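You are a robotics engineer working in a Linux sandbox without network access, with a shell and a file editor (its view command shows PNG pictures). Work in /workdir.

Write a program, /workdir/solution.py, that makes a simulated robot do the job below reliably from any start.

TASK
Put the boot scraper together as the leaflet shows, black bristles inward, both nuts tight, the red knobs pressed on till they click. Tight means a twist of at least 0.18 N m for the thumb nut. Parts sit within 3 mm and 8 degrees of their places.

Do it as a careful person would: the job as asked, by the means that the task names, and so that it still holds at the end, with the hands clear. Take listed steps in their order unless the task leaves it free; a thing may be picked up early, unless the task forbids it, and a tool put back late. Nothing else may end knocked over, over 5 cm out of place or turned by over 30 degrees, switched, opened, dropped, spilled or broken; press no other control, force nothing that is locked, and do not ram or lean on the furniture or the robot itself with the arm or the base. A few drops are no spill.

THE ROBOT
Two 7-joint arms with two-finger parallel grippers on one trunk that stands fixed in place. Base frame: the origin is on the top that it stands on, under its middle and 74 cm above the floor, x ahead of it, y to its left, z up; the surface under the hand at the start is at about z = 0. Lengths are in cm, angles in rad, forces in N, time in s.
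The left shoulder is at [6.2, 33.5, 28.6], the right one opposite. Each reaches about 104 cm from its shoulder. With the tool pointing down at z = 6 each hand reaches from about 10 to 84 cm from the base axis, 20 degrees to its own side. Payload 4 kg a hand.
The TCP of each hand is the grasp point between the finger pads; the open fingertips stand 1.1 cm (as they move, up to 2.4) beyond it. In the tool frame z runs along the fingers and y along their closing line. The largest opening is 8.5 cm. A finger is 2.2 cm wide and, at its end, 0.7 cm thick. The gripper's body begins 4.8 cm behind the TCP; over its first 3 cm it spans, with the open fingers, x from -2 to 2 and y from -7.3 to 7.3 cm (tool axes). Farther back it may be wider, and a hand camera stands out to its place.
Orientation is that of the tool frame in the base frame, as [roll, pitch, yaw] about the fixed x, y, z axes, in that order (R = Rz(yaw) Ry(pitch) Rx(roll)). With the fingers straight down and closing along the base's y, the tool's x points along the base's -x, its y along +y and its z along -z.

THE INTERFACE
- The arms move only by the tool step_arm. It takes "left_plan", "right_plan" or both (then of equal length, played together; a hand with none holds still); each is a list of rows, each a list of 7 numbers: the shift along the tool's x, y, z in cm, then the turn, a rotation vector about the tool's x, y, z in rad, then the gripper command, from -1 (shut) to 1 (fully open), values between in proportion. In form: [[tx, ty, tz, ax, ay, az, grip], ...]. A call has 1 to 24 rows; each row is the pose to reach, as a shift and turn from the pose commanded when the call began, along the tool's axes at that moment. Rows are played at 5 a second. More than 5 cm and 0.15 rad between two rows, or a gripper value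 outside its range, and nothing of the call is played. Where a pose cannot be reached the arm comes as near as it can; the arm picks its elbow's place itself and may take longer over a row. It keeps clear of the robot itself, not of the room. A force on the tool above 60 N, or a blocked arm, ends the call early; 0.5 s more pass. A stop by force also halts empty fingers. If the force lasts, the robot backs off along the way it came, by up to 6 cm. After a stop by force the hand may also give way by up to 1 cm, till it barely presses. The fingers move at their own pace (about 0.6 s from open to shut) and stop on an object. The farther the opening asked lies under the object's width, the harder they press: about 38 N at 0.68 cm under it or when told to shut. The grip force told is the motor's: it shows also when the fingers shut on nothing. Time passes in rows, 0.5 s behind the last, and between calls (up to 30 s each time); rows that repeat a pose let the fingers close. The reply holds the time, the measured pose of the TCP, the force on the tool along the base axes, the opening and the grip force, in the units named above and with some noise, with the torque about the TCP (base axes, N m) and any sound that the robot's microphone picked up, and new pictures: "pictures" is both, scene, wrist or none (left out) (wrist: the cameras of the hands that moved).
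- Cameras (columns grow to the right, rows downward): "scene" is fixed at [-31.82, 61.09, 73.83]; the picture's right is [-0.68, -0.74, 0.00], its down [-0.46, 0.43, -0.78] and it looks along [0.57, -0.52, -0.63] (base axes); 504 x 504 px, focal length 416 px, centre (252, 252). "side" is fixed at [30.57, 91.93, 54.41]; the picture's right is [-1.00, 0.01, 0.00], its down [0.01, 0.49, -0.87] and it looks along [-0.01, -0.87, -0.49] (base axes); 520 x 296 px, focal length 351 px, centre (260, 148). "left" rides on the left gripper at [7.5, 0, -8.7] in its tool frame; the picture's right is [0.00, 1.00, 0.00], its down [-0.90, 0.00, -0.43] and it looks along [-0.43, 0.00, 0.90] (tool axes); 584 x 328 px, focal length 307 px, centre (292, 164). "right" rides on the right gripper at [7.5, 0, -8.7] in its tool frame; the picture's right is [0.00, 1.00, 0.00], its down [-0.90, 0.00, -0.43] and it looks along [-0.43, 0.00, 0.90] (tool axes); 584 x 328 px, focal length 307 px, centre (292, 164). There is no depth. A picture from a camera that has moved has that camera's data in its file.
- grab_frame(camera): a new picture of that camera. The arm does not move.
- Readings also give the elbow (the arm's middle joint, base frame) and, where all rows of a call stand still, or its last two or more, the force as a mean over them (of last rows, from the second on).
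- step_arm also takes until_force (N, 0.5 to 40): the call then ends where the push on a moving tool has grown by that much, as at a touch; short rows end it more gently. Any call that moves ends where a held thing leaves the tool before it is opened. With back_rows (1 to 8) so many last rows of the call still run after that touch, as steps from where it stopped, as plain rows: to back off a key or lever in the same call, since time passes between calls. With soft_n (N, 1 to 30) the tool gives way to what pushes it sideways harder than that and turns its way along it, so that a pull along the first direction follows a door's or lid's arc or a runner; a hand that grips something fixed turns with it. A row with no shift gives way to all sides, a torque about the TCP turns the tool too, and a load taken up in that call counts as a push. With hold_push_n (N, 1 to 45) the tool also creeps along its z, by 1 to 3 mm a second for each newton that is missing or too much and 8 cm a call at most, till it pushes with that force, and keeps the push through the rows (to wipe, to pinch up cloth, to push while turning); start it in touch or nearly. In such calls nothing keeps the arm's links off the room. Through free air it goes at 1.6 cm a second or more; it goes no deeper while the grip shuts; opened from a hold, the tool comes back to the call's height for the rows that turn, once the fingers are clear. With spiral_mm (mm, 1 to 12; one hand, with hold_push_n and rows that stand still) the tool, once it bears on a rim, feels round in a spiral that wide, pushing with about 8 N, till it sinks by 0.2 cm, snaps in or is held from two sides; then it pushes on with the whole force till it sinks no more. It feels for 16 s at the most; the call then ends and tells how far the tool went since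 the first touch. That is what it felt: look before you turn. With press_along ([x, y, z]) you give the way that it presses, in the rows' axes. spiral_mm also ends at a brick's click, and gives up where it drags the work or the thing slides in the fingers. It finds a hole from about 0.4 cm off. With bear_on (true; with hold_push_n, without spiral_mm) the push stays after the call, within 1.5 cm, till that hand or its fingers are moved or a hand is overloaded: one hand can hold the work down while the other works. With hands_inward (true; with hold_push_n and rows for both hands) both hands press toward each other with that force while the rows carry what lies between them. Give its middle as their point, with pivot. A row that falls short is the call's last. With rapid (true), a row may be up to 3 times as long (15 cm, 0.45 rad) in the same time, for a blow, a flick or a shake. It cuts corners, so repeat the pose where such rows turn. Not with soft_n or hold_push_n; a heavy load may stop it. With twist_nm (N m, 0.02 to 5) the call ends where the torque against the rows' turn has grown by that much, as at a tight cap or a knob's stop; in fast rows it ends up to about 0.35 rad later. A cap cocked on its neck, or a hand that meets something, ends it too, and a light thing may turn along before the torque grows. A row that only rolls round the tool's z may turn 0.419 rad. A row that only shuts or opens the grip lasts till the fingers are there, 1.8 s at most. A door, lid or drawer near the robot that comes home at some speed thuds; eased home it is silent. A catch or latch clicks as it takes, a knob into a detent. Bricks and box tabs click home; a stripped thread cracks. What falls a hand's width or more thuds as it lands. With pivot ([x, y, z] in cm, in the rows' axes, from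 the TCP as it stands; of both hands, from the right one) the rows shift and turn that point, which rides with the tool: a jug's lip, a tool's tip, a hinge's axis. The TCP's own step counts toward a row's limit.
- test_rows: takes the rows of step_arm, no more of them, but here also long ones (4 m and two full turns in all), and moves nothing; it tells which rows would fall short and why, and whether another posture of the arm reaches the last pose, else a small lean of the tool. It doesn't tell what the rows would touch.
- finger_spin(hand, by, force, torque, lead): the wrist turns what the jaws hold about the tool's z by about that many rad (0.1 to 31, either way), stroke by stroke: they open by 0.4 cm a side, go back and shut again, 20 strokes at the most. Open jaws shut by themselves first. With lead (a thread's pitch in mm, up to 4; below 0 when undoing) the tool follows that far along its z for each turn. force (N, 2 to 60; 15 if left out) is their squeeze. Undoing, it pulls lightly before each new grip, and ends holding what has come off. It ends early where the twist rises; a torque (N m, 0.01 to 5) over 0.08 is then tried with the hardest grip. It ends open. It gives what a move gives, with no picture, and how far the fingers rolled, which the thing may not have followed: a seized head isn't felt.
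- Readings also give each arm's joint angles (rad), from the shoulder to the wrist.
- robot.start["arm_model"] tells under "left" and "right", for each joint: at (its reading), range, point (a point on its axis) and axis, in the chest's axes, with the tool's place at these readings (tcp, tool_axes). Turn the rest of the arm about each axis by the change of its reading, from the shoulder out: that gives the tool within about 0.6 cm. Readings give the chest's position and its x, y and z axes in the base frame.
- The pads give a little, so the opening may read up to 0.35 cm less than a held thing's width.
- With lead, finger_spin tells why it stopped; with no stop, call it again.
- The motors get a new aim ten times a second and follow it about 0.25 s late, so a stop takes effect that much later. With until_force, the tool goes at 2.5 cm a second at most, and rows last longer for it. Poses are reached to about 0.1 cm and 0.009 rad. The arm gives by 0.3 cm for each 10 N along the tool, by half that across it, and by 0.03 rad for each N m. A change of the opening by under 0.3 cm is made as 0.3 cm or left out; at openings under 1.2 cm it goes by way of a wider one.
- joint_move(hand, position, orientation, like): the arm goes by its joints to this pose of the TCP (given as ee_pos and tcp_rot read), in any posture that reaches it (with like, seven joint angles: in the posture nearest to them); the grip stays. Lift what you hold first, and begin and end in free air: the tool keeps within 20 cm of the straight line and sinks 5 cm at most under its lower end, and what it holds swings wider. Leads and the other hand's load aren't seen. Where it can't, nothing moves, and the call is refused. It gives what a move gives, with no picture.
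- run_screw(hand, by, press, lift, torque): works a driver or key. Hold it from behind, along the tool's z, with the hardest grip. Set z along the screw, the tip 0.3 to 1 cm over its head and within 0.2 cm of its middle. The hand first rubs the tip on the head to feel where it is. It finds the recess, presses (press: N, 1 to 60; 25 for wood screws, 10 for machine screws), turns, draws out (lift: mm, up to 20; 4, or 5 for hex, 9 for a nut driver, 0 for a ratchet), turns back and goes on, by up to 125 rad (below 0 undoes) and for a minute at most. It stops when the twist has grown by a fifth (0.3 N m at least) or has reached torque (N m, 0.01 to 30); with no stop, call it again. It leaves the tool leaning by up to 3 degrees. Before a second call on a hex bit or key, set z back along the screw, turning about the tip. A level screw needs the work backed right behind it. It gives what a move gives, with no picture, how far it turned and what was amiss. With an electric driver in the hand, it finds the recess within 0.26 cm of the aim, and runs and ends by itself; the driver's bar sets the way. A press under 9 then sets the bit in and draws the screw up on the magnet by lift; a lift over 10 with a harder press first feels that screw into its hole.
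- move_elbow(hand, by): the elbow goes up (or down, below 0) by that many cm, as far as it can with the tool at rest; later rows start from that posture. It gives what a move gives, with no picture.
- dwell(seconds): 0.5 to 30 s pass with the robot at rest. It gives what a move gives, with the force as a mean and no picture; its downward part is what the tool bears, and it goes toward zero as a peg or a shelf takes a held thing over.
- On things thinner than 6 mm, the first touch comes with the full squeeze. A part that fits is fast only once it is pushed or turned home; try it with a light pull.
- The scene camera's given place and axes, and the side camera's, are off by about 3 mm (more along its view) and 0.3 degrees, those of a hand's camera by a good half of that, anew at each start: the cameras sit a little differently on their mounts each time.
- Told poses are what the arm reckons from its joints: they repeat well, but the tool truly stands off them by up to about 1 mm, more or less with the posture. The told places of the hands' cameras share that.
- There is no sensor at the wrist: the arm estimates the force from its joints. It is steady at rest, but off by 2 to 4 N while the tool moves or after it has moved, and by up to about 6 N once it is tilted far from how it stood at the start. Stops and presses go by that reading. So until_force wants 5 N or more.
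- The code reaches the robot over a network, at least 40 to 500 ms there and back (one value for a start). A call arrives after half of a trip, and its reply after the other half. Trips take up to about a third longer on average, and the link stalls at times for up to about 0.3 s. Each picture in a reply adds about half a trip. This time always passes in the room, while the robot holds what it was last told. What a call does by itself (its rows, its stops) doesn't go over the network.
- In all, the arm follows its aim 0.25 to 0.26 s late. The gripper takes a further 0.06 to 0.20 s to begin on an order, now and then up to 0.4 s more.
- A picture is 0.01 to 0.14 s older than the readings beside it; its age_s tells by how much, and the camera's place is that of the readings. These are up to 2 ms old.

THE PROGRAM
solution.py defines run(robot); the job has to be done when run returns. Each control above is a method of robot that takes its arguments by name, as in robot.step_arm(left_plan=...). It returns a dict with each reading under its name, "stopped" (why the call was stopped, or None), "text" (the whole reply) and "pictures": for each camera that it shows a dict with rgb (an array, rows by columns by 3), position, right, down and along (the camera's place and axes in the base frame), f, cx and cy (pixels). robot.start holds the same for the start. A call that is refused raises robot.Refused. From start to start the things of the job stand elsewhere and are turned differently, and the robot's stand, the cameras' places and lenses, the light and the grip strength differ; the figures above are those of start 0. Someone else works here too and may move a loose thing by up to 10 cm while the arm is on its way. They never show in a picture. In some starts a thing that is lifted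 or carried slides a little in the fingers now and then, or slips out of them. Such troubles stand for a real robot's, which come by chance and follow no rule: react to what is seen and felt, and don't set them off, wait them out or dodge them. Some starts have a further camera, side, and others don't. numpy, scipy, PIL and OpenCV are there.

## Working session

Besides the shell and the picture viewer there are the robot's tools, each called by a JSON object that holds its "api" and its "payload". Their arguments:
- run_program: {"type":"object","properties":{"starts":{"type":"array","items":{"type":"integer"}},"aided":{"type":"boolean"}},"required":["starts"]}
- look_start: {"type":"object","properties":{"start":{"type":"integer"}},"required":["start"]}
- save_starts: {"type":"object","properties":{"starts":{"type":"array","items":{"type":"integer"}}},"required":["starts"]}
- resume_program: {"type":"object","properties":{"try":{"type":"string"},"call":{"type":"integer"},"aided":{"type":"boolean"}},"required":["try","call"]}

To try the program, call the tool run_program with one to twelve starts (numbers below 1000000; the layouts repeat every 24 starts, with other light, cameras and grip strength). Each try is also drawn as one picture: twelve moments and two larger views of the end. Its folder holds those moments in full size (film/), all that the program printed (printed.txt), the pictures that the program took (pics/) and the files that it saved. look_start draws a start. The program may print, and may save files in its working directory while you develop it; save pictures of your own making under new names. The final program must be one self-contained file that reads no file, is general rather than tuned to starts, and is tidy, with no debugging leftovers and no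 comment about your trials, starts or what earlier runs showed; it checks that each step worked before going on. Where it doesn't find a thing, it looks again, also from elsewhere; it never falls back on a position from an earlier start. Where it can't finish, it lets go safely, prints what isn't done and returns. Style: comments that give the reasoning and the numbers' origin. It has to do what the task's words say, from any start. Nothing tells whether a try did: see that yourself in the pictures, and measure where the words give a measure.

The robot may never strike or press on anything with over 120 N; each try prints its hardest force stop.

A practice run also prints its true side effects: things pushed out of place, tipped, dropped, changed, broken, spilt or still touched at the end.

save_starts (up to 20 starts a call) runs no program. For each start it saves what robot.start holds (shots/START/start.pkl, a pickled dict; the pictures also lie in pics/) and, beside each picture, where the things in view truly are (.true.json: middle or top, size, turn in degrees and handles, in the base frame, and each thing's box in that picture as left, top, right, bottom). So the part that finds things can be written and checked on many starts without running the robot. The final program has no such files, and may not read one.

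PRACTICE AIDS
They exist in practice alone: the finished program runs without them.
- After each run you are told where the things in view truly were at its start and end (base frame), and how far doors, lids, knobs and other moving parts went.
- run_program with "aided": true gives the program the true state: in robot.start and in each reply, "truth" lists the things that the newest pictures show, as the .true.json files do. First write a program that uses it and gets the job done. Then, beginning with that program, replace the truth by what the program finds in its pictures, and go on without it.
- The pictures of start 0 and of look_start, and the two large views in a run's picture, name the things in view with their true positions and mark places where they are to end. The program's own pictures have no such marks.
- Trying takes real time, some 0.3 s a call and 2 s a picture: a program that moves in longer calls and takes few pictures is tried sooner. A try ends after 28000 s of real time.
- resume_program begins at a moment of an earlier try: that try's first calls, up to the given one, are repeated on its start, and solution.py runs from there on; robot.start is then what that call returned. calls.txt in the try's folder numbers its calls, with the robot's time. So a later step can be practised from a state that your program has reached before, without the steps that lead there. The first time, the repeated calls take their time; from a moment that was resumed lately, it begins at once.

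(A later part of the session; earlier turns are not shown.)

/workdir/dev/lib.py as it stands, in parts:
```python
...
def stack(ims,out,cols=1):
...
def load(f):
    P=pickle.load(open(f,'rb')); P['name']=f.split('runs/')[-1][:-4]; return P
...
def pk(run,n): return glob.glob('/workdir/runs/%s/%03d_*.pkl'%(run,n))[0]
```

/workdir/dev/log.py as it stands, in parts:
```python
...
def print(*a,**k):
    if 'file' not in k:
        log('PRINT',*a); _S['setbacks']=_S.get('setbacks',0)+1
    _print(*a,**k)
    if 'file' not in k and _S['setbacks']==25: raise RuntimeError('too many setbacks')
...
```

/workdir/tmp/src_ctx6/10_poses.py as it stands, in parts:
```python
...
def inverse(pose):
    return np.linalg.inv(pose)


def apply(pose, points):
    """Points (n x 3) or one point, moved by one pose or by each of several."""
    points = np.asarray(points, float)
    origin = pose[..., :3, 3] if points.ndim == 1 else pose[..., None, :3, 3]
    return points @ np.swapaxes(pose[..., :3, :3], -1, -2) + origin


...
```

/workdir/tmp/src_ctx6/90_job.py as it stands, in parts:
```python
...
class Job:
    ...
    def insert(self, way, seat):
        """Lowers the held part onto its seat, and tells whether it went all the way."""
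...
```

{"api": "run_program", "payload": {"starts": [117,96,119,118,110,97,98,114,103,104,105,106], "aided": true}}

```text
start 117: the program ran to its end; ended at 1593 s after 860 calls; force stops 0; side effects: none; picture: runs/023_start117/film.png
truly, at the start (base frame, cm): sole brush middle [16.1, 2.4, 3.3], turned 85.0 degrees; sole brush middle [34.5, 13.5, 3.4], turned 7.0 degrees; sole brush middle [18.7, 14.6, 3.4], turned -85.0 degrees; clamp bar middle [40.0, 8.0, 3.5], turned -90.0 degrees; clamp bar middle [45.5, 8.0, 3.5], turned 90.0 degrees; side brush middle [30.2, -42.5, 2.9], turned 180.0 degrees; side brush middle [50.5, -60.0, 2.9], turned -158.0 degrees; side brush middle [42.5, -48.3, 2.9], turned -91.0 degrees; side brush middle [38.5, -60.5, 2.9], turned 161.0 degrees; thumb nut middle [28.7, -53.7, 2.0], turned -77.0 degrees; red knob middle [23.7, -61.0, 2.3], turned 21.0 degrees; thumb nut middle [12.6, -48.9, 0.8], turned 35.0 degrees; red knob middle [15.3, -60.2, 1.1], turned 96.0 degrees; boot scraper leaflet middle [61.3, -19.0, 13.3], turned -90.0 degrees; boot scraper base middle [34.0, -19.0, 8.3], turned -90.0 degrees; boot scraper board middle [34.0, -19.0, 1.0], turned -90.0 degrees
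truly, at the end (base frame, cm): sole brush middle [34.1, -13.9, 4.6], turned 90.0 degrees; sole brush middle [34.1, -23.9, 4.6], turned -90.0 degrees; sole brush middle [34.0, -18.9, 4.6], turned -90.0 degrees; clamp bar middle [26.1, -18.9, 4.9], turned -90.0 degrees; clamp bar middle [41.9, -18.9, 4.9], turned 90.0 degrees; side brush middle [33.9, -8.0, 12.5], turned -90.0 degrees; side brush middle [33.9, -8.0, 9.1], turned -90.0 degrees; side brush middle [33.9, -29.8, 12.5], turned 90.0 degrees; side brush middle [34.0, -29.8, 9.1], turned 90.0 degrees; thumb nut middle [42.4, -18.9, 4.5], turned -65.0 degrees; red knob middle [34.0, -6.7, 15.4], turned 100.0 degrees; thumb nut middle [25.6, -18.9, 4.5], turned 83.0 degrees; red knob middle [34.0, -31.1, 15.4], turned -125.0 degrees
Setback: a sole brush slipped from the fingers.
Setback: the fingers didn't shut on the thumb nut.
The boot scraper is put together.
sim 1592 real 2449

start 96: the program ran to its end; ended at 1734 s after 970 calls; force stops 0; side effects: none; picture: runs/023_start96/film.png
truly, at the start (base frame, cm): sole brush middle [29.5, 38.4, 3.4], turned 104.0 degrees; sole brush middle [13.7, 33.9, 1.6], turned -174.0 degrees; sole brush middle [27.0, 46.0, 3.4], turned -90.0 degrees; clamp bar middle [40.0, 38.0, 3.5], turned -90.0 degrees; clamp bar middle [45.5, 38.0, 3.5], turned 90.0 degrees; side brush middle [31.1, -15.2, 2.9], turned -39.0 degrees; side brush middle [32.0, -31.8, 2.9], turned 157.0 degrees; side brush middle [41.7, -12.5, 2.9], turned 180.0 degrees; side brush middle [44.4, -25.9, 2.9], turned -142.0 degrees; thumb nut middle [12.5, -7.6, 0.8], turned 113.0 degrees; red knob middle [15.6, -21.9, 1.1], turned -69.0 degrees; thumb nut middle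 [12.2, -26.9, 0.8], turned -121.0 degrees; red knob middle [13.9, -12.6, 1.1], turned 131.0 degrees; boot scraper leaflet middle [61.3, 11.0, 13.3], turned -90.0 degrees; boot scraper base middle [34.0, 11.0, 8.3], turned -90.0 degrees; boot scraper board middle [34.0, 11.0, 1.0], turned -90.0 degrees
truly, at the end (base frame, cm): sole brush middle [34.1, 11.0, 4.6], turned 90.0 degrees; sole brush middle [34.1, 16.0, 4.6], turned 90.0 degrees; sole brush middle [33.9, 6.0, 4.6], turned 90.0 degrees; clamp bar middle [26.1, 11.1, 4.9], turned -90.0 degrees; clamp bar middle [42.0, 10.9, 4.9], turned 90.0 degrees; side brush middle [34.1, 21.9, 12.5], turned -90.0 degrees; side brush middle [34.0, 0.1, 9.1], turned 90.0 degrees; side brush middle [34.1, 0.1, 12.5], turned 90.0 degrees; side brush middle [34.1, 21.9, 9.1], turned -90.0 degrees; thumb nut middle [42.4, 11.0, 4.5], turned 116.0 degrees; red knob middle [34.1, 23.2, 15.4], turned -73.0 degrees; thumb nut middle [25.6, 11.0, 4.5], turned 133.0 degrees; red knob middle [34.0, -1.2, 15.4], turned 179.0 degrees; blue football shirt middle [31.6, 65.0, 4.2], its own corners (two of the hem, then the upper outer ends) [[25.2, 65.7, 0.6], [33.1, 67.4, 0.5], [34.4, 57.6, 3.0], [26.1, 70.1, 0.5]], the middle of its top edge [40.9, 59.0, 0.6], 15% lying open; small laundry basket middle [31.5, 64.5, 4.3], turned -90.0 degrees
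Setback: no clear way for the right arm.
Setback: a sole brush has slid in the fingers.
The boot scraper is put together.
sim 1734 real 2328

start 119: the program ran to its end; ended at 1469 s after 835 calls; force stops 0; side effects: none; picture: runs/023_start119/film.png
truly, at the start (base frame, cm): sole brush middle [29.4, 35.6, 3.4], turned 103.0 degrees; sole brush middle [13.5, 34.5, 1.6], turned 8.0 degrees; sole brush middle [27.0, 46.0, 3.4], turned -90.0 degrees; clamp bar middle [40.0, 38.0, 3.5], turned -90.0 degrees; clamp bar middle [45.5, 38.0, 3.5], turned 90.0 degrees; side brush middle [30.4, -11.2, 2.9], turned -38.0 degrees; side brush middle [31.4, -26.7, 2.9], turned 45.0 degrees; side brush middle [49.2, -15.6, 2.9], turned 91.0 degrees; side brush middle [43.9, -32.2, 2.9], turned 38.0 degrees; thumb nut middle [21.5, -10.0, 2.3], turned -90.0 degrees; red knob middle [15.6, -29.5, 1.6], turned -132.0 degrees; thumb nut middle [17.4, -14.2, 2.0], turned 169.0 degrees; red knob middle [13.4, -20.4, 1.1], turned -168.0 degrees; boot scraper leaflet middle [61.3, 11.0, 13.3], turned -90.0 degrees; boot scraper base middle [34.0, 11.0, 8.3], turned -90.0 degrees; boot scraper board middle [34.0, 11.0, 1.0], turned -90.0 degrees
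truly, at the end (base frame, cm): sole brush middle [34.1, 11.0, 4.6], turned 90.0 degrees; sole brush middle [34.1, 16.0, 4.6], turned 90.0 degrees; sole brush middle [34.1, 6.1, 4.6], turned -90.0 degrees; clamp bar middle [26.1, 11.1, 4.9], turned -90.0 degrees; clamp bar middle [42.0, 10.9, 4.9], turned 90.0 degrees; side brush middle [34.0, 21.9, 9.1], turned -90.0 degrees; side brush middle [34.0, 21.9, 12.5], turned -90.0 degrees; side brush middle [34.1, 0.1, 9.1], turned 90.0 degrees; side brush middle [34.0, 0.2, 12.5], turned 90.0 degrees; thumb nut middle [42.4, 11.0, 4.5], turned -104.0 degrees; red knob middle [34.0, -1.2, 15.4], turned 170.0 degrees; thumb nut middle [25.6, 11.0, 4.5], turned -178.0 degrees; red knob middle [34.0, 23.2, 15.4], turned -92.0 degrees; blue football shirt middle [31.6, 65.0, 4.2], its own corners (two of the hem, then the upper outer ends) [[25.2, 65.7, 0.6], [33.1, 67.4, 0.5], [34.4, 57.6, 3.0], [26.1, 70.1, 0.5]], the middle of its top edge [40.9, 59.0, 0.6], 15% lying open; small laundry basket middle [31.5, 64.5, 4.3], turned -90.0 degrees
The boot scraper is put together.
sim 1469 real 2104

start 118: the program ran to its end; ended at 1718 s after 910 calls; force stops 0; side effects: none; picture: runs/023_start118/film.png
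truly, at the start (base frame, cm): sole brush middle [13.6, 6.3, 3.0], turned 111.0 degrees; sole brush middle [18.7, 23.0, 3.4], turned 102.0 degrees; sole brush middle [23.4, 35.2, 3.4], turned 5.0 degrees; clamp bar middle [39.9, 28.0, 3.5], turned -90.0 degrees; clamp bar middle [45.5, 28.0, 3.5], turned 90.0 degrees; side brush middle [30.2, -22.5, 2.9], turned -180.0 degrees; side brush middle [30.2, -36.5, 2.9], turned -180.0 degrees; side brush middle [42.9, -32.3, 2.9], turned -74.0 degrees; side brush middle [46.8, -44.5, 2.6], turned -136.0 degrees; thumb nut middle [12.2, -19.9, 0.8], turned 166.0 degrees; red knob middle [21.5, -32.0, 2.3], turned -90.0 degrees; thumb nut middle [15.4, -37.9, 1.3], turned -96.0 degrees; red knob middle [15.4, -29.8, 1.3], turned 91.0 degrees; boot scraper leaflet middle [61.3, 1.0, 13.3], turned -90.0 degrees; boot scraper base middle [34.0, 1.0, 8.3], turned -90.0 degrees; boot scraper board middle [34.0, 1.0, 1.0], turned -90.0 degrees
truly, at the end (base frame, cm): sole brush middle [34.1, 6.1, 4.6], turned 90.0 degrees; sole brush middle [34.0, -3.8, 4.6], turned 90.0 degrees; sole brush middle [34.0, 1.2, 4.6], turned 90.0 degrees; clamp bar middle [26.0, 1.3, 4.9], turned -89.0 degrees; clamp bar middle [41.9, 1.1, 4.9], turned 90.0 degrees; side brush middle [34.0, 12.0, 9.1], turned -90.0 degrees; side brush middle [34.0, -9.7, 9.1], turned 90.0 degrees; side brush middle [34.1, 12.0, 12.5], turned -90.0 degrees; side brush middle [34.0, -9.7, 12.5], turned 90.0 degrees; thumb nut middle [42.4, 1.2, 4.5], turned 143.0 degrees; red knob middle [34.0, 13.4, 15.4], turned -114.0 degrees; thumb nut middle [25.6, 1.2, 4.5], turned -73.0 degrees; red knob middle [34.0, -11.0, 15.4], turned 46.0 degrees; blue football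 shirt middle [31.6, 55.0, 4.2], its own corners (two of the hem, then the upper outer ends) [[25.2, 55.7, 0.6], [33.1, 57.4, 0.5], [34.4, 47.6, 3.0], [26.0, 60.1, 0.5]], the middle of its top edge [40.8, 49.0, 0.6], 15% lying open; small laundry basket middle [31.5, 54.5, 4.3], turned -90.0 degrees
The boot scraper is put together.
sim 1718 real 2637

start 110: the program ran to its end; ended at 2677 s after 1110 calls; force stops 0; side effects: none; picture: runs/023_start110/film.png
truly, at the start (base frame, cm): sole brush middle [13.7, 13.0, 2.9], turned 33.0 degrees; sole brush middle [26.5, 30.9, 3.4], turned 88.0 degrees; sole brush middle [27.0, 36.0, 3.4], turned -90.0 degrees; clamp bar middle [39.9, 28.0, 3.5], turned -90.0 degrees; clamp bar middle [45.5, 28.0, 3.5], turned 90.0 degrees; side brush middle [31.5, -25.7, 2.9], turned -104.0 degrees; side brush middle [33.5, -39.5, 2.9], turned -99.0 degrees; side brush middle [51.5, -30.1, 2.8], turned -86.0 degrees; side brush middle [46.4, -44.2, 2.7], turned -38.0 degrees; thumb nut middle [30.0, -17.8, 2.0], turned -176.0 degrees; red knob middle [17.9, -39.5, 2.3], turned -34.0 degrees; thumb nut middle [14.9, -34.5, 0.8], turned -100.0 degrees; red knob middle [12.1, -22.4, 1.1], turned -150.0 degrees; boot scraper leaflet middle [61.3, 1.0, 13.3], turned -90.0 degrees; boot scraper base middle [34.0, 1.0, 8.3], turned -90.0 degrees; boot scraper board middle [34.0, 1.0, 1.0], turned -90.0 degrees
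truly, at the end (base frame, cm): sole brush middle [34.1, 6.0, 4.6], turned 90.0 degrees; sole brush middle [34.0, -4.0, 4.6], turned 89.0 degrees; sole brush middle [34.1, 1.0, 4.6], turned -90.0 degrees; clamp bar middle [41.9, 0.9, 4.9], turned 90.0 degrees; clamp bar middle [26.1, 1.0, 4.9], turned -90.0 degrees; side brush middle [34.1, 11.9, 9.1], turned -90.0 degrees; side brush middle [34.0, -9.9, 9.1], turned 90.0 degrees; side brush middle [34.1, -10.0, 12.5], turned 90.0 degrees; side brush middle [34.1, 11.8, 12.5], turned -90.0 degrees; thumb nut middle [42.4, 1.0, 4.5], turned -163.0 degrees; red knob middle [34.0, 13.2, 15.4], turned -48.0 degrees; thumb nut middle [25.6, 1.0, 4.5], turned -85.0 degrees; red knob middle [34.0, -11.2, 15.4], turned 135.0 degrees; blue football shirt middle [31.6, 55.0, 4.2], its own corners (two of the hem, then the upper outer ends) [[25.2, 55.7, 0.6], [33.1, 57.4, 0.5], [34.4, 47.6, 3.0], [26.0, 60.1, 0.5]], the middle of its top edge [40.8, 49.0, 0.6], 15% lying open; small laundry basket middle [31.5, 54.5, 4.3], turned -90.0 degrees
Setback: a side brush slipped from the fingers.
Setback: something has been moved.
Setback: something has been moved.
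Setback: something has been moved.
Setback: something has been moved.
Setback: something has been moved.
Setback: a side brush slipped from the fingers.
Setback: a red knob slipped from the fingers.
The boot scraper is put together.
sim 2677 real 4053

start 97: the program ran to its end; ended at 1421 s after 823 calls; force stops 0; side effects: none; picture: runs/023_start97/film.png
truly, at the start (base frame, cm): sole brush middle [56.7, 12.8, 3.4], turned -108.0 degrees; sole brush middle [81.5, 12.3, 3.4], turned 51.0 degrees; sole brush middle [70.7, 4.3, 3.4], turned 3.0 degrees; clamp bar middle [78.0, -10.0, 3.5], turned 180.0 degrees; clamp bar middle [78.0, -15.5, 3.5], turned 0.0 degrees; side brush middle [23.0, -0.9, 2.9], turned -178.0 degrees; side brush middle [13.5, -0.2, 2.9], turned 90.0 degrees; side brush middle [13.1, -22.3, 2.4], turned 88.0 degrees; side brush middle [11.3, -11.1, 2.9], turned -79.0 degrees; thumb nut middle [31.2, 7.8, 2.1], turned 166.0 degrees; red knob middle [19.9, 9.2, 2.3], turned -7.0 degrees; thumb nut middle [12.9, 12.1, 2.0], turned -171.0 degrees; red knob middle [9.4, 16.7, 1.1], turned -131.0 degrees; boot scraper base middle [51.0, -4.0, 8.3], turned 180.0 degrees; boot scraper board middle [51.0, -4.0, 1.0], turned 180.0 degrees; boot scraper leaflet middle [51.0, -31.3, 13.3], turned 180.0 degrees
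truly, at the end (base frame, cm): sole brush middle [45.9, -3.9, 4.6], turned 180.0 degrees; sole brush middle [56.0, -3.9, 4.6], turned 0.0 degrees; sole brush middle [51.0, -4.1, 4.6], turned 0.0 degrees; clamp bar middle [51.0, 3.9, 4.9], turned 180.0 degrees; clamp bar middle [51.0, -11.9, 4.9], turned 0.0 degrees; side brush middle [61.8, -4.0, 12.5], turned 180.0 degrees; side brush middle [40.1, -4.0, 9.1], turned 0.0 degrees; side brush middle [40.1, -4.0, 12.5], turned 0.0 degrees; side brush middle [61.9, -4.0, 9.1], turned -180.0 degrees; thumb nut middle [51.0, 4.4, 4.5], turned 113.0 degrees; red knob middle [63.2, -4.0, 15.4], turned -101.0 degrees; thumb nut middle [51.0, -12.4, 4.5], turned 102.0 degrees; red knob middle [38.8, -4.0, 15.4], turned 171.0 degrees; boot scraper leaflet middle [51.0, -31.3, 13.3], turned 180.0 degrees
Setback: something has been moved.
The boot scraper is put together.
sim 1421 real 2060

start 98: the program ran to its end; ended at 1593 s after 843 calls; force stops 0; side effects: none; picture: runs/023_start98/film.png
truly, at the start (base frame, cm): sole brush middle [23.1, 31.6, 3.4], turned -113.0 degrees; sole brush middle [27.0, 39.0, 3.4], turned -90.0 degrees; sole brush middle [27.0, 46.0, 3.4], turned -90.0 degrees; clamp bar middle [39.9, 38.0, 3.5], turned -90.0 degrees; clamp bar middle [45.5, 38.0, 3.5], turned 90.0 degrees; side brush middle [30.2, -12.5, 2.9], turned -180.0 degrees; side brush middle [38.2, -26.0, 2.9], turned -53.0 degrees; side brush middle [41.7, -12.5, 2.9], turned -180.0 degrees; side brush middle [48.6, -17.4, 2.9], turned 4.0 degrees; thumb nut middle [19.3, -34.0, 1.1], turned 137.0 degrees; red knob middle [12.3, -18.5, 1.1], turned -154.0 degrees; thumb nut middle [16.1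, -12.8, 1.3], turned -35.0 degrees; red knob middle [23.8, -15.0, 2.3], turned -170.0 degrees; boot scraper leaflet middle [61.3, 11.0, 13.3], turned -90.0 degrees; boot scraper base middle [34.0, 11.0, 8.3], turned -90.0 degrees; boot scraper board middle [34.0, 11.0, 1.0], turned -90.0 degrees
truly, at the end (base frame, cm): sole brush middle [33.9, 6.0, 4.6], turned 90.0 degrees; sole brush middle [34.1, 16.0, 4.6], turned -90.0 degrees; sole brush middle [34.1, 11.0, 4.6], turned -90.0 degrees; clamp bar middle [42.0, 10.9, 4.9], turned 90.0 degrees; clamp bar middle [26.2, 11.0, 4.9], turned -90.0 degrees; side brush middle [34.1, 21.9, 12.5], turned -90.0 degrees; side brush middle [34.1, 0.1, 9.1], turned 90.0 degrees; side brush middle [34.1, 21.9, 9.1], turned -90.0 degrees; side brush middle [34.1, 0.1, 12.5], turned 90.0 degrees; thumb nut middle [25.6, 11.0, 4.5], turned -19.0 degrees; red knob middle [34.1, 23.2, 15.4], turned -149.0 degrees; thumb nut middle [42.4, 11.0, 4.5], turned -7.0 degrees; red knob middle [34.0, -1.2, 15.4], turned -160.0 degrees; blue football shirt middle [31.6, 65.0, 4.2], its own corners (two of the hem, then the upper outer ends) [[25.2, 65.7, 0.6], [33.1, 67.4, 0.5], [34.4, 57.6, 3.0], [26.0, 70.1, 0.5]], the middle of its top edge [40.8, 59.0, 0.6], 15% lying open; small laundry basket middle [31.5, 64.5, 4.3], turned -90.0 degrees
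Setback: a thumb nut slipped from the fingers.
Setback: the arm was stopped on its way: stopped (left hand): the held thing left the tool; the commanded pose is now the measured one.
The boot scraper is put together.
sim 1593 real 2423

start 114: the program ran to its end; ended at 1576 s after 850 calls; force stops 0; side effects: none; picture: runs/023_start114/film.png
truly, at the start (base frame, cm): sole brush middle [22.0, 37.0, 3.4], turned -90.0 degrees; sole brush middle [15.4, 43.2, 3.4], turned 81.0 degrees; sole brush middle [17.0, 51.6, 3.4], turned -108.0 degrees; clamp bar middle [34.9, 43.0, 3.5], turned -90.0 degrees; clamp bar middle [40.5, 43.0, 3.5], turned 90.0 degrees; side brush middle [28.2, -15.2, 2.9], turned -18.0 degrees; side brush middle [26.5, -29.4, 2.6], turned -122.0 degrees; side brush middle [36.7, -7.5, 2.9], turned -180.0 degrees; side brush middle [45.6, -22.4, 2.9], turned -152.0 degrees; thumb nut middle [20.8, -14.7, 2.0], turned 74.0 degrees; red knob middle [12.7, -18.0, 2.3], turned -150.0 degrees; thumb nut middle [11.0, -6.6, 1.2], turned 90.0 degrees; red knob middle [14.4, -11.8, 2.3], turned -112.0 degrees; boot scraper leaflet middle [56.3, 16.0, 13.3], turned -90.0 degrees; boot scraper base middle [29.0, 16.0, 8.3], turned -90.0 degrees; boot scraper board middle [29.0, 16.0, 1.0], turned -90.0 degrees
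truly, at the end (base frame, cm): sole brush middle [28.9, 11.0, 4.6], turned -90.0 degrees; sole brush middle [29.0, 21.0, 4.6], turned 90.0 degrees; sole brush middle [29.1, 16.0, 4.6], turned -90.0 degrees; clamp bar middle [36.9, 15.9, 4.9], turned 90.0 degrees; clamp bar middle [21.1, 16.0, 4.9], turned -90.0 degrees; side brush middle [29.0, 26.9, 12.5], turned -90.0 degrees; side brush middle [29.0, 5.2, 12.5], turned 90.0 degrees; side brush middle [29.0, 26.9, 9.1], turned -90.0 degrees; side brush middle [29.0, 5.1, 9.1], turned 89.0 degrees; thumb nut middle [37.4, 16.0, 4.5], turned 122.0 degrees; red knob middle [29.0, 3.8, 15.4], turned -113.0 degrees; thumb nut middle [20.6, 16.0, 4.5], turned 139.0 degrees; red knob middle [29.0, 28.2, 15.4], turned 170.0 degrees; blue football shirt middle [26.6, 70.0, 4.2], its own corners (two of the hem, then the upper outer ends) [[20.2, 70.7, 0.6], [28.1, 72.4, 0.5], [29.4, 62.6, 3.0], [21.0, 75.1, 0.5]], the middle of its top edge [35.8, 64.0, 0.6], 15% lying open; small laundry basket middle [26.5, 69.5, 4.3], turned -90.0 degrees
Setback: something has been moved.
Setback: a thumb nut slipped from the fingers.
The boot scraper is put together.
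sim 1576 real 2440

start 103: the program ran to its end; ended at 2235 s after 1211 calls; force stops 0; side effects: none; picture: runs/023_start103/film.png
truly, at the start (base frame, cm): sole brush middle [15.6, -19.6, 3.1], turned 167.0 degrees; sole brush middle [29.4, 6.1, 3.4], turned 88.0 degrees; sole brush middle [27.4, 0.2, 3.4], turned 86.0 degrees; clamp bar middle [40.0, 8.0, 3.5], turned -90.0 degrees; clamp bar middle [45.5, 8.0, 3.5], turned 90.0 degrees; side brush middle [39.1, -41.3, 2.9], turned 72.0 degrees; side brush middle [33.9, -58.0, 2.9], turned -13.0 degrees; side brush middle [48.4, -52.3, 2.9], turned -177.0 degrees; side brush middle [41.7, -56.5, 2.9], turned 180.0 degrees; thumb nut middle [14.8, -35.7, 0.8], turned -124.0 degrees; red knob middle [23.6, -58.3, 2.3], turned 159.0 degrees; thumb nut middle [18.1, -61.7, 2.0], turned -141.0 degrees; red knob middle [13.0, -60.4, 1.1], turned 130.0 degrees; boot scraper leaflet middle [61.3, -19.0, 13.3], turned -90.0 degrees; boot scraper base middle [34.0, -19.0, 8.3], turned -90.0 degrees; boot scraper board middle [34.0, -19.0, 1.0], turned -90.0 degrees
truly, at the end (base frame, cm): sole brush middle [34.1, -14.0, 4.6], turned 90.0 degrees; sole brush middle [34.1, -24.0, 4.6], turned 90.0 degrees; sole brush middle [34.1, -19.0, 4.6], turned 90.0 degrees; clamp bar middle [42.0, -19.1, 4.9], turned 90.0 degrees; clamp bar middle [26.1, -19.0, 4.9], turned -90.0 degrees; side brush middle [34.1, -30.0, 9.1], turned 90.0 degrees; side brush middle [34.1, -8.1, 9.1], turned -90.0 degrees; side brush middle [34.0, -8.2, 12.5], turned -90.0 degrees; side brush middle [34.1, -29.9, 12.5], turned 90.0 degrees; thumb nut middle [42.4, -19.0, 4.5], turned 176.0 degrees; red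 knob middle [34.6, -28.6, 15.0], turned 64.0 degrees; thumb nut middle [25.6, -19.0, 4.5], turned -29.0 degrees; red knob middle [34.0, -6.8, 15.4], turned -174.0 degrees
Setback: a thumb nut slipped from the fingers.
Setback: a thumb nut slipped from the fingers.
Setback: something has been moved.
Setback: a red knob has slid in the fingers.
Setback: no red knob can be found.
Setback: no red knob can be found.
Setback: no red knob can be found.
Setback: no red knob can be found.
Setback: no red knob can be found.
Setback: no red knob can be found.
Setback: no red knob can be found.
Setback: no red knob can be found.
Setback: no red knob can be found.
Setback: something has been moved.
Setback: no red knob can be found.
Setback: no red knob can be found.
Not done: put on a red knob.
sim 2235 real 3042

start 104: the program ran to its end; ended at 1326 s after 785 calls; force stops 0; side effects: none; picture: runs/023_start104/film.png
truly, at the start (base frame, cm): sole brush middle [22.0, 37.0, 3.4], turned -90.0 degrees; sole brush middle [22.0, 44.0, 3.4], turned -90.0 degrees; sole brush middle [22.1, 49.8, 3.4], turned -90.0 degrees; clamp bar middle [35.0, 43.0, 3.5], turned -90.0 degrees; clamp bar middle [40.5, 43.0, 3.5], turned 90.0 degrees; side brush middle [25.2, -7.5, 2.9], turned 180.0 degrees; side brush middle [25.2, -21.5, 2.9], turned 180.0 degrees; side brush middle [46.4, -9.4, 2.8], turned 93.0 degrees; side brush middle [33.3, -19.4, 2.9], turned 20.0 degrees; thumb nut middle [12.2, -1.5, 2.0], turned -72.0 degrees; red knob middle [13.8, -25.6, 2.3], turned 141.0 degrees; thumb nut middle [15.6, -6.3, 2.0], turned -113.0 degrees; red knob middle [7.7, -21.8, 1.1], turned -102.0 degrees; boot scraper leaflet middle [56.3, 16.0, 13.3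], turned -90.0 degrees; boot scraper base middle [29.0, 16.0, 8.3], turned -90.0 degrees; boot scraper board middle [29.0, 16.0, 1.0], turned -90.0 degrees
truly, at the end (base frame, cm): sole brush middle [29.0, 21.1, 4.6], turned -90.0 degrees; sole brush middle [29.1, 11.1, 4.6], turned -90.0 degrees; sole brush middle [29.1, 16.1, 4.6], turned -90.0 degrees; clamp bar middle [36.9, 16.0, 4.9], turned 90.0 degrees; clamp bar middle [21.1, 16.1, 4.9], turned -90.0 degrees; side brush middle [29.0, 27.0, 9.1], turned -90.0 degrees; side brush middle [29.0, 5.2, 9.1], turned 90.0 degrees; side brush middle [28.9, 5.2, 12.5], turned 90.0 degrees; side brush middle [29.0, 26.9, 12.5], turned -90.0 degrees; thumb nut middle [37.4, 16.1, 4.5], turned -71.0 degrees; red knob middle [29.0, 3.9, 15.4], turned 146.0 degrees; thumb nut middle [20.6, 16.1, 4.5], turned -73.0 degrees; red knob middle [29.0, 28.3, 15.4], turned 75.0 degrees; blue football shirt middle [26.6, 70.0, 4.2], its own corners (two of the hem, then the upper outer ends) [[20.2, 70.7, 0.6], [28.1, 72.4, 0.5], [29.4, 62.6, 3.0], [21.1, 75.1, 0.5]], the middle of its top edge [35.9, 64.0, 0.6], 15% lying open; small laundry basket middle [26.5, 69.5, 4.3], turned -90.0 degrees
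The boot scraper is put together.
sim 1326 real 2084

start 105: the program ran to its end; ended at 1515 s after 816 calls; force stops 0; side effects: none; picture: runs/023_start105/film.png
truly, at the start (base frame, cm): sole brush middle [27.0, 32.0, 3.4], turned -90.0 degrees; sole brush middle [27.0, 39.0, 3.4], turned -90.0 degrees; sole brush middle [21.6, 44.6, 3.4], turned -94.0 degrees; clamp bar middle [40.0, 38.0, 3.5], turned -90.0 degrees; clamp bar middle [45.5, 38.0, 3.5], turned 90.0 degrees; side brush middle [30.2, -12.5, 2.9], turned 180.0 degrees; side brush middle [30.2, -26.5, 2.9], turned 180.0 degrees; side brush middle [40.6, -14.7, 2.9], turned -170.0 degrees; side brush middle [39.7, -28.3, 2.9], turned 36.0 degrees; thumb nut middle [18.4, -7.3, 2.0], turned 30.0 degrees; red knob middle [23.6, -15.0, 2.3], turned 145.0 degrees; thumb nut middle [12.9, -26.0, 0.8], turned 27.0 degrees; red knob middle [13.6, -11.6, 1.1], turned 173.0 degrees; boot scraper leaflet middle [61.3, 11.0, 13.3], turned -90.0 degrees; boot scraper base middle [34.0, 11.0, 8.3], turned -90.0 degrees; boot scraper board middle [34.0, 11.0, 1.0], turned -90.0 degrees
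truly, at the end (base frame, cm): sole brush middle [33.9, 11.2, 4.6], turned -90.0 degrees; sole brush middle [33.8, 16.2, 4.6], turned -90.0 degrees; sole brush middle [33.9, 6.2, 4.6], turned -90.0 degrees; clamp bar middle [41.7, 11.2, 4.9], turned 90.0 degrees; clamp bar middle [25.9, 11.2, 4.9], turned -90.0 degrees; side brush middle [33.8, 22.0, 12.5], turned -90.0 degrees; side brush middle [33.9, 0.3, 9.1], turned 90.0 degrees; side brush middle [33.8, 0.3, 12.5], turned 90.0 degrees; side brush middle [33.8, 22.1, 9.1], turned -90.0 degrees; thumb nut middle [42.2, 11.2, 4.5], turned 28.0 degrees; red knob middle [33.8, 23.4, 15.4], turned -125.0 degrees; thumb nut middle [25.4, 11.2, 4.5], turned -49.0 degrees; red knob middle [33.8, -1.0, 15.4], turned -161.0 degrees; blue football shirt middle [31.6, 65.0, 4.2], its own corners (two of the hem, then the upper outer ends) [[25.2, 65.7, 0.6], [33.1, 67.4, 0.5], [34.4, 57.6, 3.0], [26.1, 70.1, 0.5]], the middle of its top edge [40.9, 59.0, 0.6], 15% lying open; small laundry basket middle [31.5, 64.5, 4.3], turned -90.0 degrees
The boot scraper is put together.
sim 1515 real 2378

start 106: the program ran to its end; ended at 1676 s after 835 calls; force stops 0; side effects: none; picture: runs/023_start106/film.png
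truly, at the start (base frame, cm): sole brush middle [28.6, 25.2, 3.4], turned 93.0 degrees; sole brush middle [12.9, 14.9, 2.2], turned -167.0 degrees; sole brush middle [19.8, 35.9, 3.4], turned -113.0 degrees; clamp bar middle [39.9, 28.0, 3.5], turned -90.0 degrees; clamp bar middle [45.5, 28.0, 3.5], turned 90.0 degrees; side brush middle [49.9, -28.7, 2.9], turned -20.0 degrees; side brush middle [34.3, -32.1, 2.9], turned 29.0 degrees; side brush middle [32.4, -21.0, 2.9], turned -88.0 degrees; side brush middle [46.3, -40.1, 2.9], turned -82.0 degrees; thumb nut middle [12.4, -17.3, 0.8], turned 159.0 degrees; red knob middle [24.5, -29.6, 2.3], turned 50.0 degrees; thumb nut middle [22.2, -37.6, 2.0], turned -121.0 degrees; red knob middle [14.9, -25.2, 1.1], turned 42.0 degrees; boot scraper leaflet middle [61.3, 1.0, 13.3], turned -90.0 degrees; boot scraper base middle [34.0, 1.0, 8.3], turned -90.0 degrees; boot scraper board middle [34.0, 1.0, 1.0], turned -90.0 degrees
truly, at the end (base frame, cm): sole brush middle [34.1, 1.0, 4.6], turned 90.0 degrees; sole brush middle [33.9, -4.0, 4.6], turned 90.0 degrees; sole brush middle [34.0, 6.0, 4.6], turned -90.0 degrees; clamp bar middle [26.1, 1.0, 4.9], turned -90.0 degrees; clamp bar middle [42.0, 0.9, 4.9], turned 90.0 degrees; side brush middle [34.0, -9.9, 9.1], turned 89.0 degrees; side brush middle [34.0, 11.9, 12.5], turned -90.0 degrees; side brush middle [34.0, -9.9, 12.5], turned 90.0 degrees; side brush middle [34.0, 11.9, 9.1], turned -90.0 degrees; thumb nut middle [42.4, 1.0, 4.5], turned 163.0 degrees; red knob middle [34.0, 13.2, 15.4], turned 27.0 degrees; thumb nut middle [25.6, 1.0, 4.5], turned -176.0 degrees; red knob middle [34.0, -11.2, 15.4], turned 41.0 degrees; blue football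 shirt middle [31.6, 55.0, 4.2], its own corners (two of the hem, then the upper outer ends) [[25.2, 55.7, 0.6], [33.1, 57.4, 0.5], [34.4, 47.6, 3.0], [26.0, 60.1, 0.5]], the middle of its top edge [40.8, 49.0, 0.6], 15% lying open; small laundry basket middle [31.5, 54.5, 4.3], turned -90.0 degrees
Setback: a clamp bar has slid in the fingers.
The boot scraper is put together.
sim 1676 real 2324
```

```bash
cd /workdir
n=$(grep -n "PRINT Setback: a red knob has slid" runs/023_start103/log.txt | cut -d: -f1); sed -n "$((n-24)),$((n+22))p" runs/023_start103/log.txt | cut -c1-190
```

```text
1515.4 examine red knob at [-10.5 -39.6   2.6] tilt 25
1518.1       joint r 0 {'dq': 0.02} [ 26.75 -54.95  17.54] F [1.3 0.9 0.1] Mz 0.01 gap 0.00 el [ 19. -32.  68.] 
1519.4       joint r 0 {'dq': 0.01} [ 26.84 -55.    12.5 ] F [-0.1 -0.5 -0.6] Mz -0.16 gap 0.00 el [ 24. -34.  67.] 
1519.4     view 150_examine
1522.4       joint r 0 {'dq': 0.02} [ 24.38 -61.63  13.23] F [-0.9 -0.3 -0.4] Mz -0.08 gap 0.00 el [ 21. -48.  65.] 
1522.4     view 151_examine
1522.4    examine -> red knob at [-10.3 -39.3   2.2] tilt 1 err [ 0.   -0.02 -0.06] tilt 1/0 cpu 0.9
1522.4 take red knob right slant 1 open +1.4 hold [-0.    0.    2.82]
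1525.2       step_ r 2 {} [ 24.39 -61.61  13.24] F [-1.  -0.2 -0.4] Mz -0.08 gap 4.00 el [ 21. -48.  65.] 
1527.6       joint r 0 {'dq': 0.02} [ 23.69 -58.14  10.96] F [-0.6 -2.1 -0.8] Mz 0.0 gap 4.00 el [ 14. -44.  68.] 
1527.6     view 152_take
1530.4       step_ r 2 {'until_force': 12} [ 23.68 -58.21   6.43] F [ 0.3 -1.3  0.9] Mz 0.01 gap 4.00 el [ 17. -48.  66.] 
1532.1       step_ r 5 {'until_force': 12} [ 23.63 -58.28   3.91] F [ 0.  -1.1  0.8] Mz -0.08 gap 4.00 el [ 19. -50.  65.] 
1533.3       step_ r 2 {} [ 23.63 -58.31   4.02] F [-0.3 -1.9  1.7] Mz -0.08 gap 2.55 el [ 19. -50.  65.] 
1534.5       step_ r 2 {'until_force': 15} [ 23.71 -58.3    4.88] F [-0.2 -0.8 -0.5] Mz -0.05 gap 2.55 el [ 18. -49.  65.] 
1538.0       step_ r 9 {'until_force': 15} [ 23.65 -58.12  11.92] F [-0.5 -0.4 -1.3] Mz 0.02 gap 2.55 el [ 13. -43.  69.] 
1538.0     view 153_hand
1538.0    in hand moved [-0.1  -0.02  0.07] [-0.59  1.66 -0.02] err [ 0.02  0.05 -0.21] tilt 2/1
1542.0       joint r 0 {'dq': 0.02} [ 34.14 -31.28  20.55] F [-0.5 -1.2  0.2] Mz -0.15 gap 2.41 el [ 10. -33.  70.] 
1542.0 insert seat 12 right slant 1 open +1.4
1542.0     view 154_hand
1542.0    insert SETBACK a red knob has slid in the fingers
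1542.0    fit SETBACK a red knob has slid in the fingers
1542.0    move SETBACK a red knob has slid in the fingers
1542.0 PRINT Setback: a red knob has slid in the fingers.
1542.0 put_down 
1542.0    put_down SETBACK no room to put a red knob down
1542.0 put_down 
1542.0    put_down SETBACK no room to put a red knob down
1542.0 put_down 
1542.0    put_down SETBACK no room to put a red knob down
1546.6       step_ r 24 {'until_force': 8.0} [ 34.15 -31.25  17.47] F [-1.1 -1.5 -0.4] Mz -0.09 gap 2.41 el [ 12. -33.  70.] stopped in row 9 (right hand): the force on the tool changed by a
1547.8       step_ r 2 {} [ 34.15 -31.25  17.46] F [-0.9 -1.8 -0.9] Mz -0.08 gap 3.60 el [ 12. -33.  70.] 
1549.7       step_ r 4 {'until_force': 20} [ 34.13 -31.33  20.56] F [ 0.4  0.3 -2.6] Mz -0.05 gap 3.60 el [ 10. -33.  71.] 
1549.7 survey 
1551.6       step_ r 1 {'until_force': 15} [ 34.18 -31.4   23.62] F [-0.7  0.3 -1.9] Mz -0.08 gap 3.60 el [  7. -33.  71.] 
1554.3       joint r 0 {'dq': 0.05} [27.84 13.38 33.35] F [ 0.4 -0.8  0.3] Mz 0.0 gap 3.60 el [ 15. -25.  69.] 
1554.3     view 155_survey
1557.0       joint r 0 {'dq': 0.04} [27.84 -4.69 33.29] F [-1.3 -0.8  0.7] Mz -0.05 gap 3.60 el [  3. -37.  70.] 
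1557.0     view 156_survey
1559.1       joint r 0 {'dq': 0.27} [22.16 -9.25 30.94] F [ 0.6  0.7 -0.1] Mz -0.1 gap 3.60 el [  5. -34.  71.] 
1559.1     view 157_survey
1561.5       joint r 0 {'dq': 0.01} [ 26.37 -32.98  32.79] F [0.2 0.5 0.8] Mz -0.11 gap 3.60 el [-11. -43.  66.] 
1561.5     view 158_survey
1564.7       joint r 0 {'dq': 0.02} [ 27.99 -55.48  33.27] F [0.3 0.5 0.8] Mz -0.12 gap 3.60 el [ -5. -32.  69.] 
1564.7     view 159_survey
1568.3       joint r 0 {'dq': 0.04} [ 20.05 -59.4   32.8 ] F [ 2.2 -0.4  0.7] Mz -0.18 gap 3.60 el [ -3. -32.  70.] 
```

```bash
cd /workdir && awk '/PRINT Setback: a side brush slipped/{c++} c==1' runs/023_start110/log.txt | grep -v "joint \|step_\| view \|SETBACK" | cut -c1-150 | head -48
```

```text
1088.3 PRINT Setback: a side brush slipped from the fingers.
1088.3 survey 
1109.3    survey -> base [33.9   0.87  0.  ] missing [0, 0, 0, 0, 0] cpu 9.7
1126.3    base_in -> [ 0.09  0.08 -0.04 -0.2   0.01  0.11] cpu 0.0
1126.3    confirm -> True side brush err [-0.15 -0.13 -0.  ] tilt 0/2 cpu 0.6
1126.3 examine side brush at [-1.3 -3.5  2.6] tilt 9
1217.0 PRINT Setback: something has been moved.
1217.0 survey 
1272.0    survey -> base [33.88  0.9   0.  ] missing [0, 0, 0, 0, 0] cpu 10.9
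1290.1    base_in -> [ 0.11  0.08 -0.05 -0.17  0.02  0.06] cpu 0.0
1290.1    confirm -> True side brush err [-0.18 -0.1  -0.  ] tilt 0/2 cpu 0.6
1290.1 examine side brush at [-0.9 -3.6  2.6] tilt 9
1376.0 PRINT Setback: something has been moved.
1376.0 survey 
1428.2    survey -> base [33.88  0.9   0.  ] missing [0, 0, 0, 0, 0] cpu 10.6
1446.1    base_in -> [ 0.11  0.06 -0.03 -0.2  -0.    0.09] cpu 0.0
1446.1    confirm -> True side brush err [-0.17 -0.1  -0.  ] tilt 0/2 cpu 0.5
1446.1 examine side brush at [-1.3 -3.8  2.5] tilt 3
1544.5 PRINT Setback: something has been moved.
1544.5 survey 
1601.8    survey -> base [33.87  0.89  0.  ] missing [0, 0, 0, 0, 0] cpu 10.0
1619.0    base_in -> [ 0.08  0.05 -0.04 -0.16 -0.01 -0.04] cpu 0.0
1619.0    confirm -> True side brush err [-0.19 -0.11 -0.  ] tilt 0/2 cpu 0.5
1619.0 examine side brush at [-0.9 -3.5  2.6] tilt 9
1718.5 PRINT Setback: something has been moved.
1718.5 survey 
1770.8    survey -> base [33.9   0.89  0.  ] missing [0, 0, 0, 0, 0] cpu 10.9
1789.1    base_in -> [ 0.09  0.04 -0.01 -0.16 -0.04 -0.01] cpu 0.0
1789.1    confirm -> True side brush err [-0.15 -0.11 -0.  ] tilt 0/2 cpu 0.5
1789.1 examine side brush at [-1.3 -3.5  2.4] tilt 2
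1889.8    examine -> side brush at [ 1.4 -3.5  2.6] tilt 5 err [  1.14 -14.48  -6.51] tilt 5/2 cpu 133.0
1889.8 examine side brush at [  3.8 -27.6   2.8] tilt 176
1925.9    examine -> side brush at [  3.8 -27.6   2.9] tilt 175 err [ 0.03 -0.05 -0.05] tilt 175/4 cpu 1.9
1925.9 take side brush right slant 5 open +1.4 hold [2.5  1.27 1.75]
1941.5    in hand moved [ 0.05  0.02 -0.04] [0.03 0.38 0.7 ] err [ 0.03 -0.   -0.08] tilt 5/4
1947.2 insert seat 8 right slant 0 open +1.4
1947.2    in hand moved [ 0.06 -0.07 -0.01] [-0.1  -0.44 -0.25] err [-0.02  0.04 -0.05] tilt 0/1
1947.2    base_in -> [ 0.11  0.08 -0.01 -0.07  0.08  0.18] cpu 0.0
1949.0    in hand moved [ 0.01 -0.03  0.01] [-0.04  0.09  0.13] err [ 0.   -0.04 -0.04] tilt 0/1
1949.0    base_in -> [ 0.15  0.07 -0.01 -0.12  0.03  0.12] cpu 0.0
1958.3    insert -> True off [ 0.27  0.2  -0.03] cpu 0.9
1968.7    base_in -> [ 0.15  0.09 -0.08 -0.   -0.09  0.13] cpu 0.1
1968.7    confirm -> True side brush err [-0.14 -0.11 -0.  ] tilt 0/0 cpu 0.5
1968.7 examine side brush at [ 1.4 -3.5  2.6] tilt 5
2059.6 PRINT Setback: something has been moved.
2059.6 survey 
2152.2    survey -> base [33.9   0.87  0.  ] missing [0, 0, 0, 0, 0] cpu 50.5
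2172.3    base_in -> [ 0.08  0.07 -0.05 -0.15  0.02 -0.06] cpu 0.0
```

```bash
cd /workdir && export OMP_NUM_THREADS=1 && grep -n "view \|PRINT" runs/023_start110/log.txt | awk -F: '$1>0' | awk '{t=$1; sub(/.*:/,"",t); if (t=="") t=$2; if (t+0>1075 && t+0<1220) print}' | cut -c1-70 | tr -s ' ' | tr '\n' ';'; n=$(grep -n "PRINT Setback: a side brush slipped" runs/023_start110/log.txt | head -1| cut -d: -f1); echo; sed -n "$((n-9)),$((n-3))p" runs/023_start110/log.txt | cut -c1-190; awk '$1>2170' runs/023_start110/log.txt | grep -v "joint \|step_\| view \|SETBACK\|base_in\|in hand" | cut -c1-130 | head -12
```

```text
750:1082.0 view 083_hand;756:1088.3 PRINT Setback: a side brush slipped from the fingers.;760:1094.7 view 084_survey;762:1096.3 view 085_survey;764:1098.8 view 086_survey;766:1101.4 view 087_survey;770:1109.3 view 088_survey;773:1122.7 view 089_confirm;775:1126.3 view 090_confirm;780:1129.8 view 091_examine;782:1132.8 view 092_examine;784:1162.5 view 093_examine;786:1184.5 view 094_examine;788:1217.0 view 095_examine;790:1217.0 PRINT Setback: something has been moved.;
1077.4       step_ r 2 {} [ 36.09 -39.92   4.64] F [0.6 0.4 1.8] Mz 0.2 gap 5.19 el [ 26. -37.  65.] 
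1078.6       step_ r 2 {'until_force': 15} [ 36.06 -39.89   5.62] F [ 1.   0.1 -2.3] Mz 0.02 gap 5.19 el [ 25. -37.  66.] 
1082.0       step_ r 9 {'until_force': 15} [ 36.01 -39.83  12.62] F [ 0.9  0.6 -2.7] Mz 0.1 gap 5.19 el [ 18. -35.  69.] 
1082.0     view 083_hand
1082.0    in hand moved [-0.06 -0.03 -0.01] [-0.05 -0.38  0.34] err [ 0.02 -0.03 -0.05] tilt 1/0
1083.8       joint r 0 {'dq': 0.04} [ 36.   -39.83  17.63] F [ 0.2  0.7 -1.9] Mz 0.07 gap 5.19 el [ 14. -34.  70.] 
1088.3       joint r 0 {'dq': 1.12} [ 37.42 -23.78  19.45] F [ 0.7  1.  -1.3] Mz 0.17 gap 0.00 el [ 14. -31.  70.] heard: thud | stopped (right hand): the held thing left the tool; the comma
2172.3    confirm -> True side brush err [-0.16 -0.13 -0.  ] tilt 0/2 cpu 0.6
2180.1    confirm -> True side brush err [-0.13 -0.13 -0.  ] tilt 0/0 cpu 0.6
2180.1 examine side brush at [ 18.  -31.    2.6] tilt 168
2185.8    examine -> side brush at [ 18.1 -31.    2.7] tilt 169 err [-0.02 -0.07 -0.11] tilt 169/12 cpu 1.9
2185.8 take side brush right slant 11 open +1.4 hold [2.5  1.27 1.75]
2201.1 PRINT Setback: a side brush slipped from the fingers.
2202.3 survey 
2258.8    survey -> base [33.94  0.87  0.  ] missing [0, 0, 0, 0, 0] cpu 54.6
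2281.2    confirm -> True side brush err [-0.13 -0.13 -0.  ] tilt 0/2 cpu 0.5
2287.7    confirm -> True side brush err [-0.08 -0.13 -0.  ] tilt 0/0 cpu 0.6
2287.7 examine side brush at [ 12.5 -45.5   2.4] tilt 171
2293.6    examine -> side brush at [ 12.6 -45.3   2.6] tilt 169 err [ 0.02 -0.08 -0.05] tilt 169/12 cpu 1.9
```

```bash
cd /workdir && export OMP_NUM_THREADS=1 && cat > tmp/t12.py <<'EOF'
import sys; sys.path.insert(0,'/workdir/dev')
from lib import *
ims=[]
for n in (86,87,88,91):
    P=load(pk('023_start110',n)); Bi=inverse(P['B'])
    print(n,[(apply(Bi,t['centre']).round(1).tolist(),t['yaw'],t['tilt']) for t in P['truth'] if t['name']=='side brush'])
    ims.append(Image.fromarray(P['rgb']))
print([(n,apply(Bi,p[:3,3]).round(1).tolist(),s) for n,p,s,h in P['parts'] if n=='side brush'])
stack(ims,'/workdir/tmp/a.png',2)
EOF
python3 tmp/t12.py
```

```text
86 [([0.2, 10.9, 9.1], -90.0, 2), ([3.7, -27.7, 2.9], -3.0, 4), ([18.0, -31.1, 2.8], -86.0, 12), ([12.5, -45.4, 2.6], -39.0, 12)]
87 [([0.2, 10.9, 9.1], -90.0, 2), ([3.7, -27.7, 2.9], -3.0, 4), ([18.0, -31.1, 2.8], -86.0, 12), ([12.5, -45.4, 2.6], -39.0, 12)]
88 [([0.2, 10.9, 9.1], -90.0, 2), ([3.7, -27.7, 2.9], -3.0, 4), ([18.0, -31.1, 2.8], -86.0, 12), ([12.5, -45.4, 2.6], -39.0, 12)]
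91 [([0.2, 11.0, 9.1], -90.0, 2), ([3.8, -27.6, 2.9], -3.0, 4), ([18.1, -30.9, 2.8], -86.0, 12), ([12.7, -45.2, 2.6], -39.0, 12)]
[('side brush', [0.0, 12.2, 9.1], 7), ('side brush', [2.4, -27.6, 2.9], None), ('side brush', [17.9, -29.7, 2.6], None), ('side brush', [-1.3, -4.8, 2.4], None)]
```

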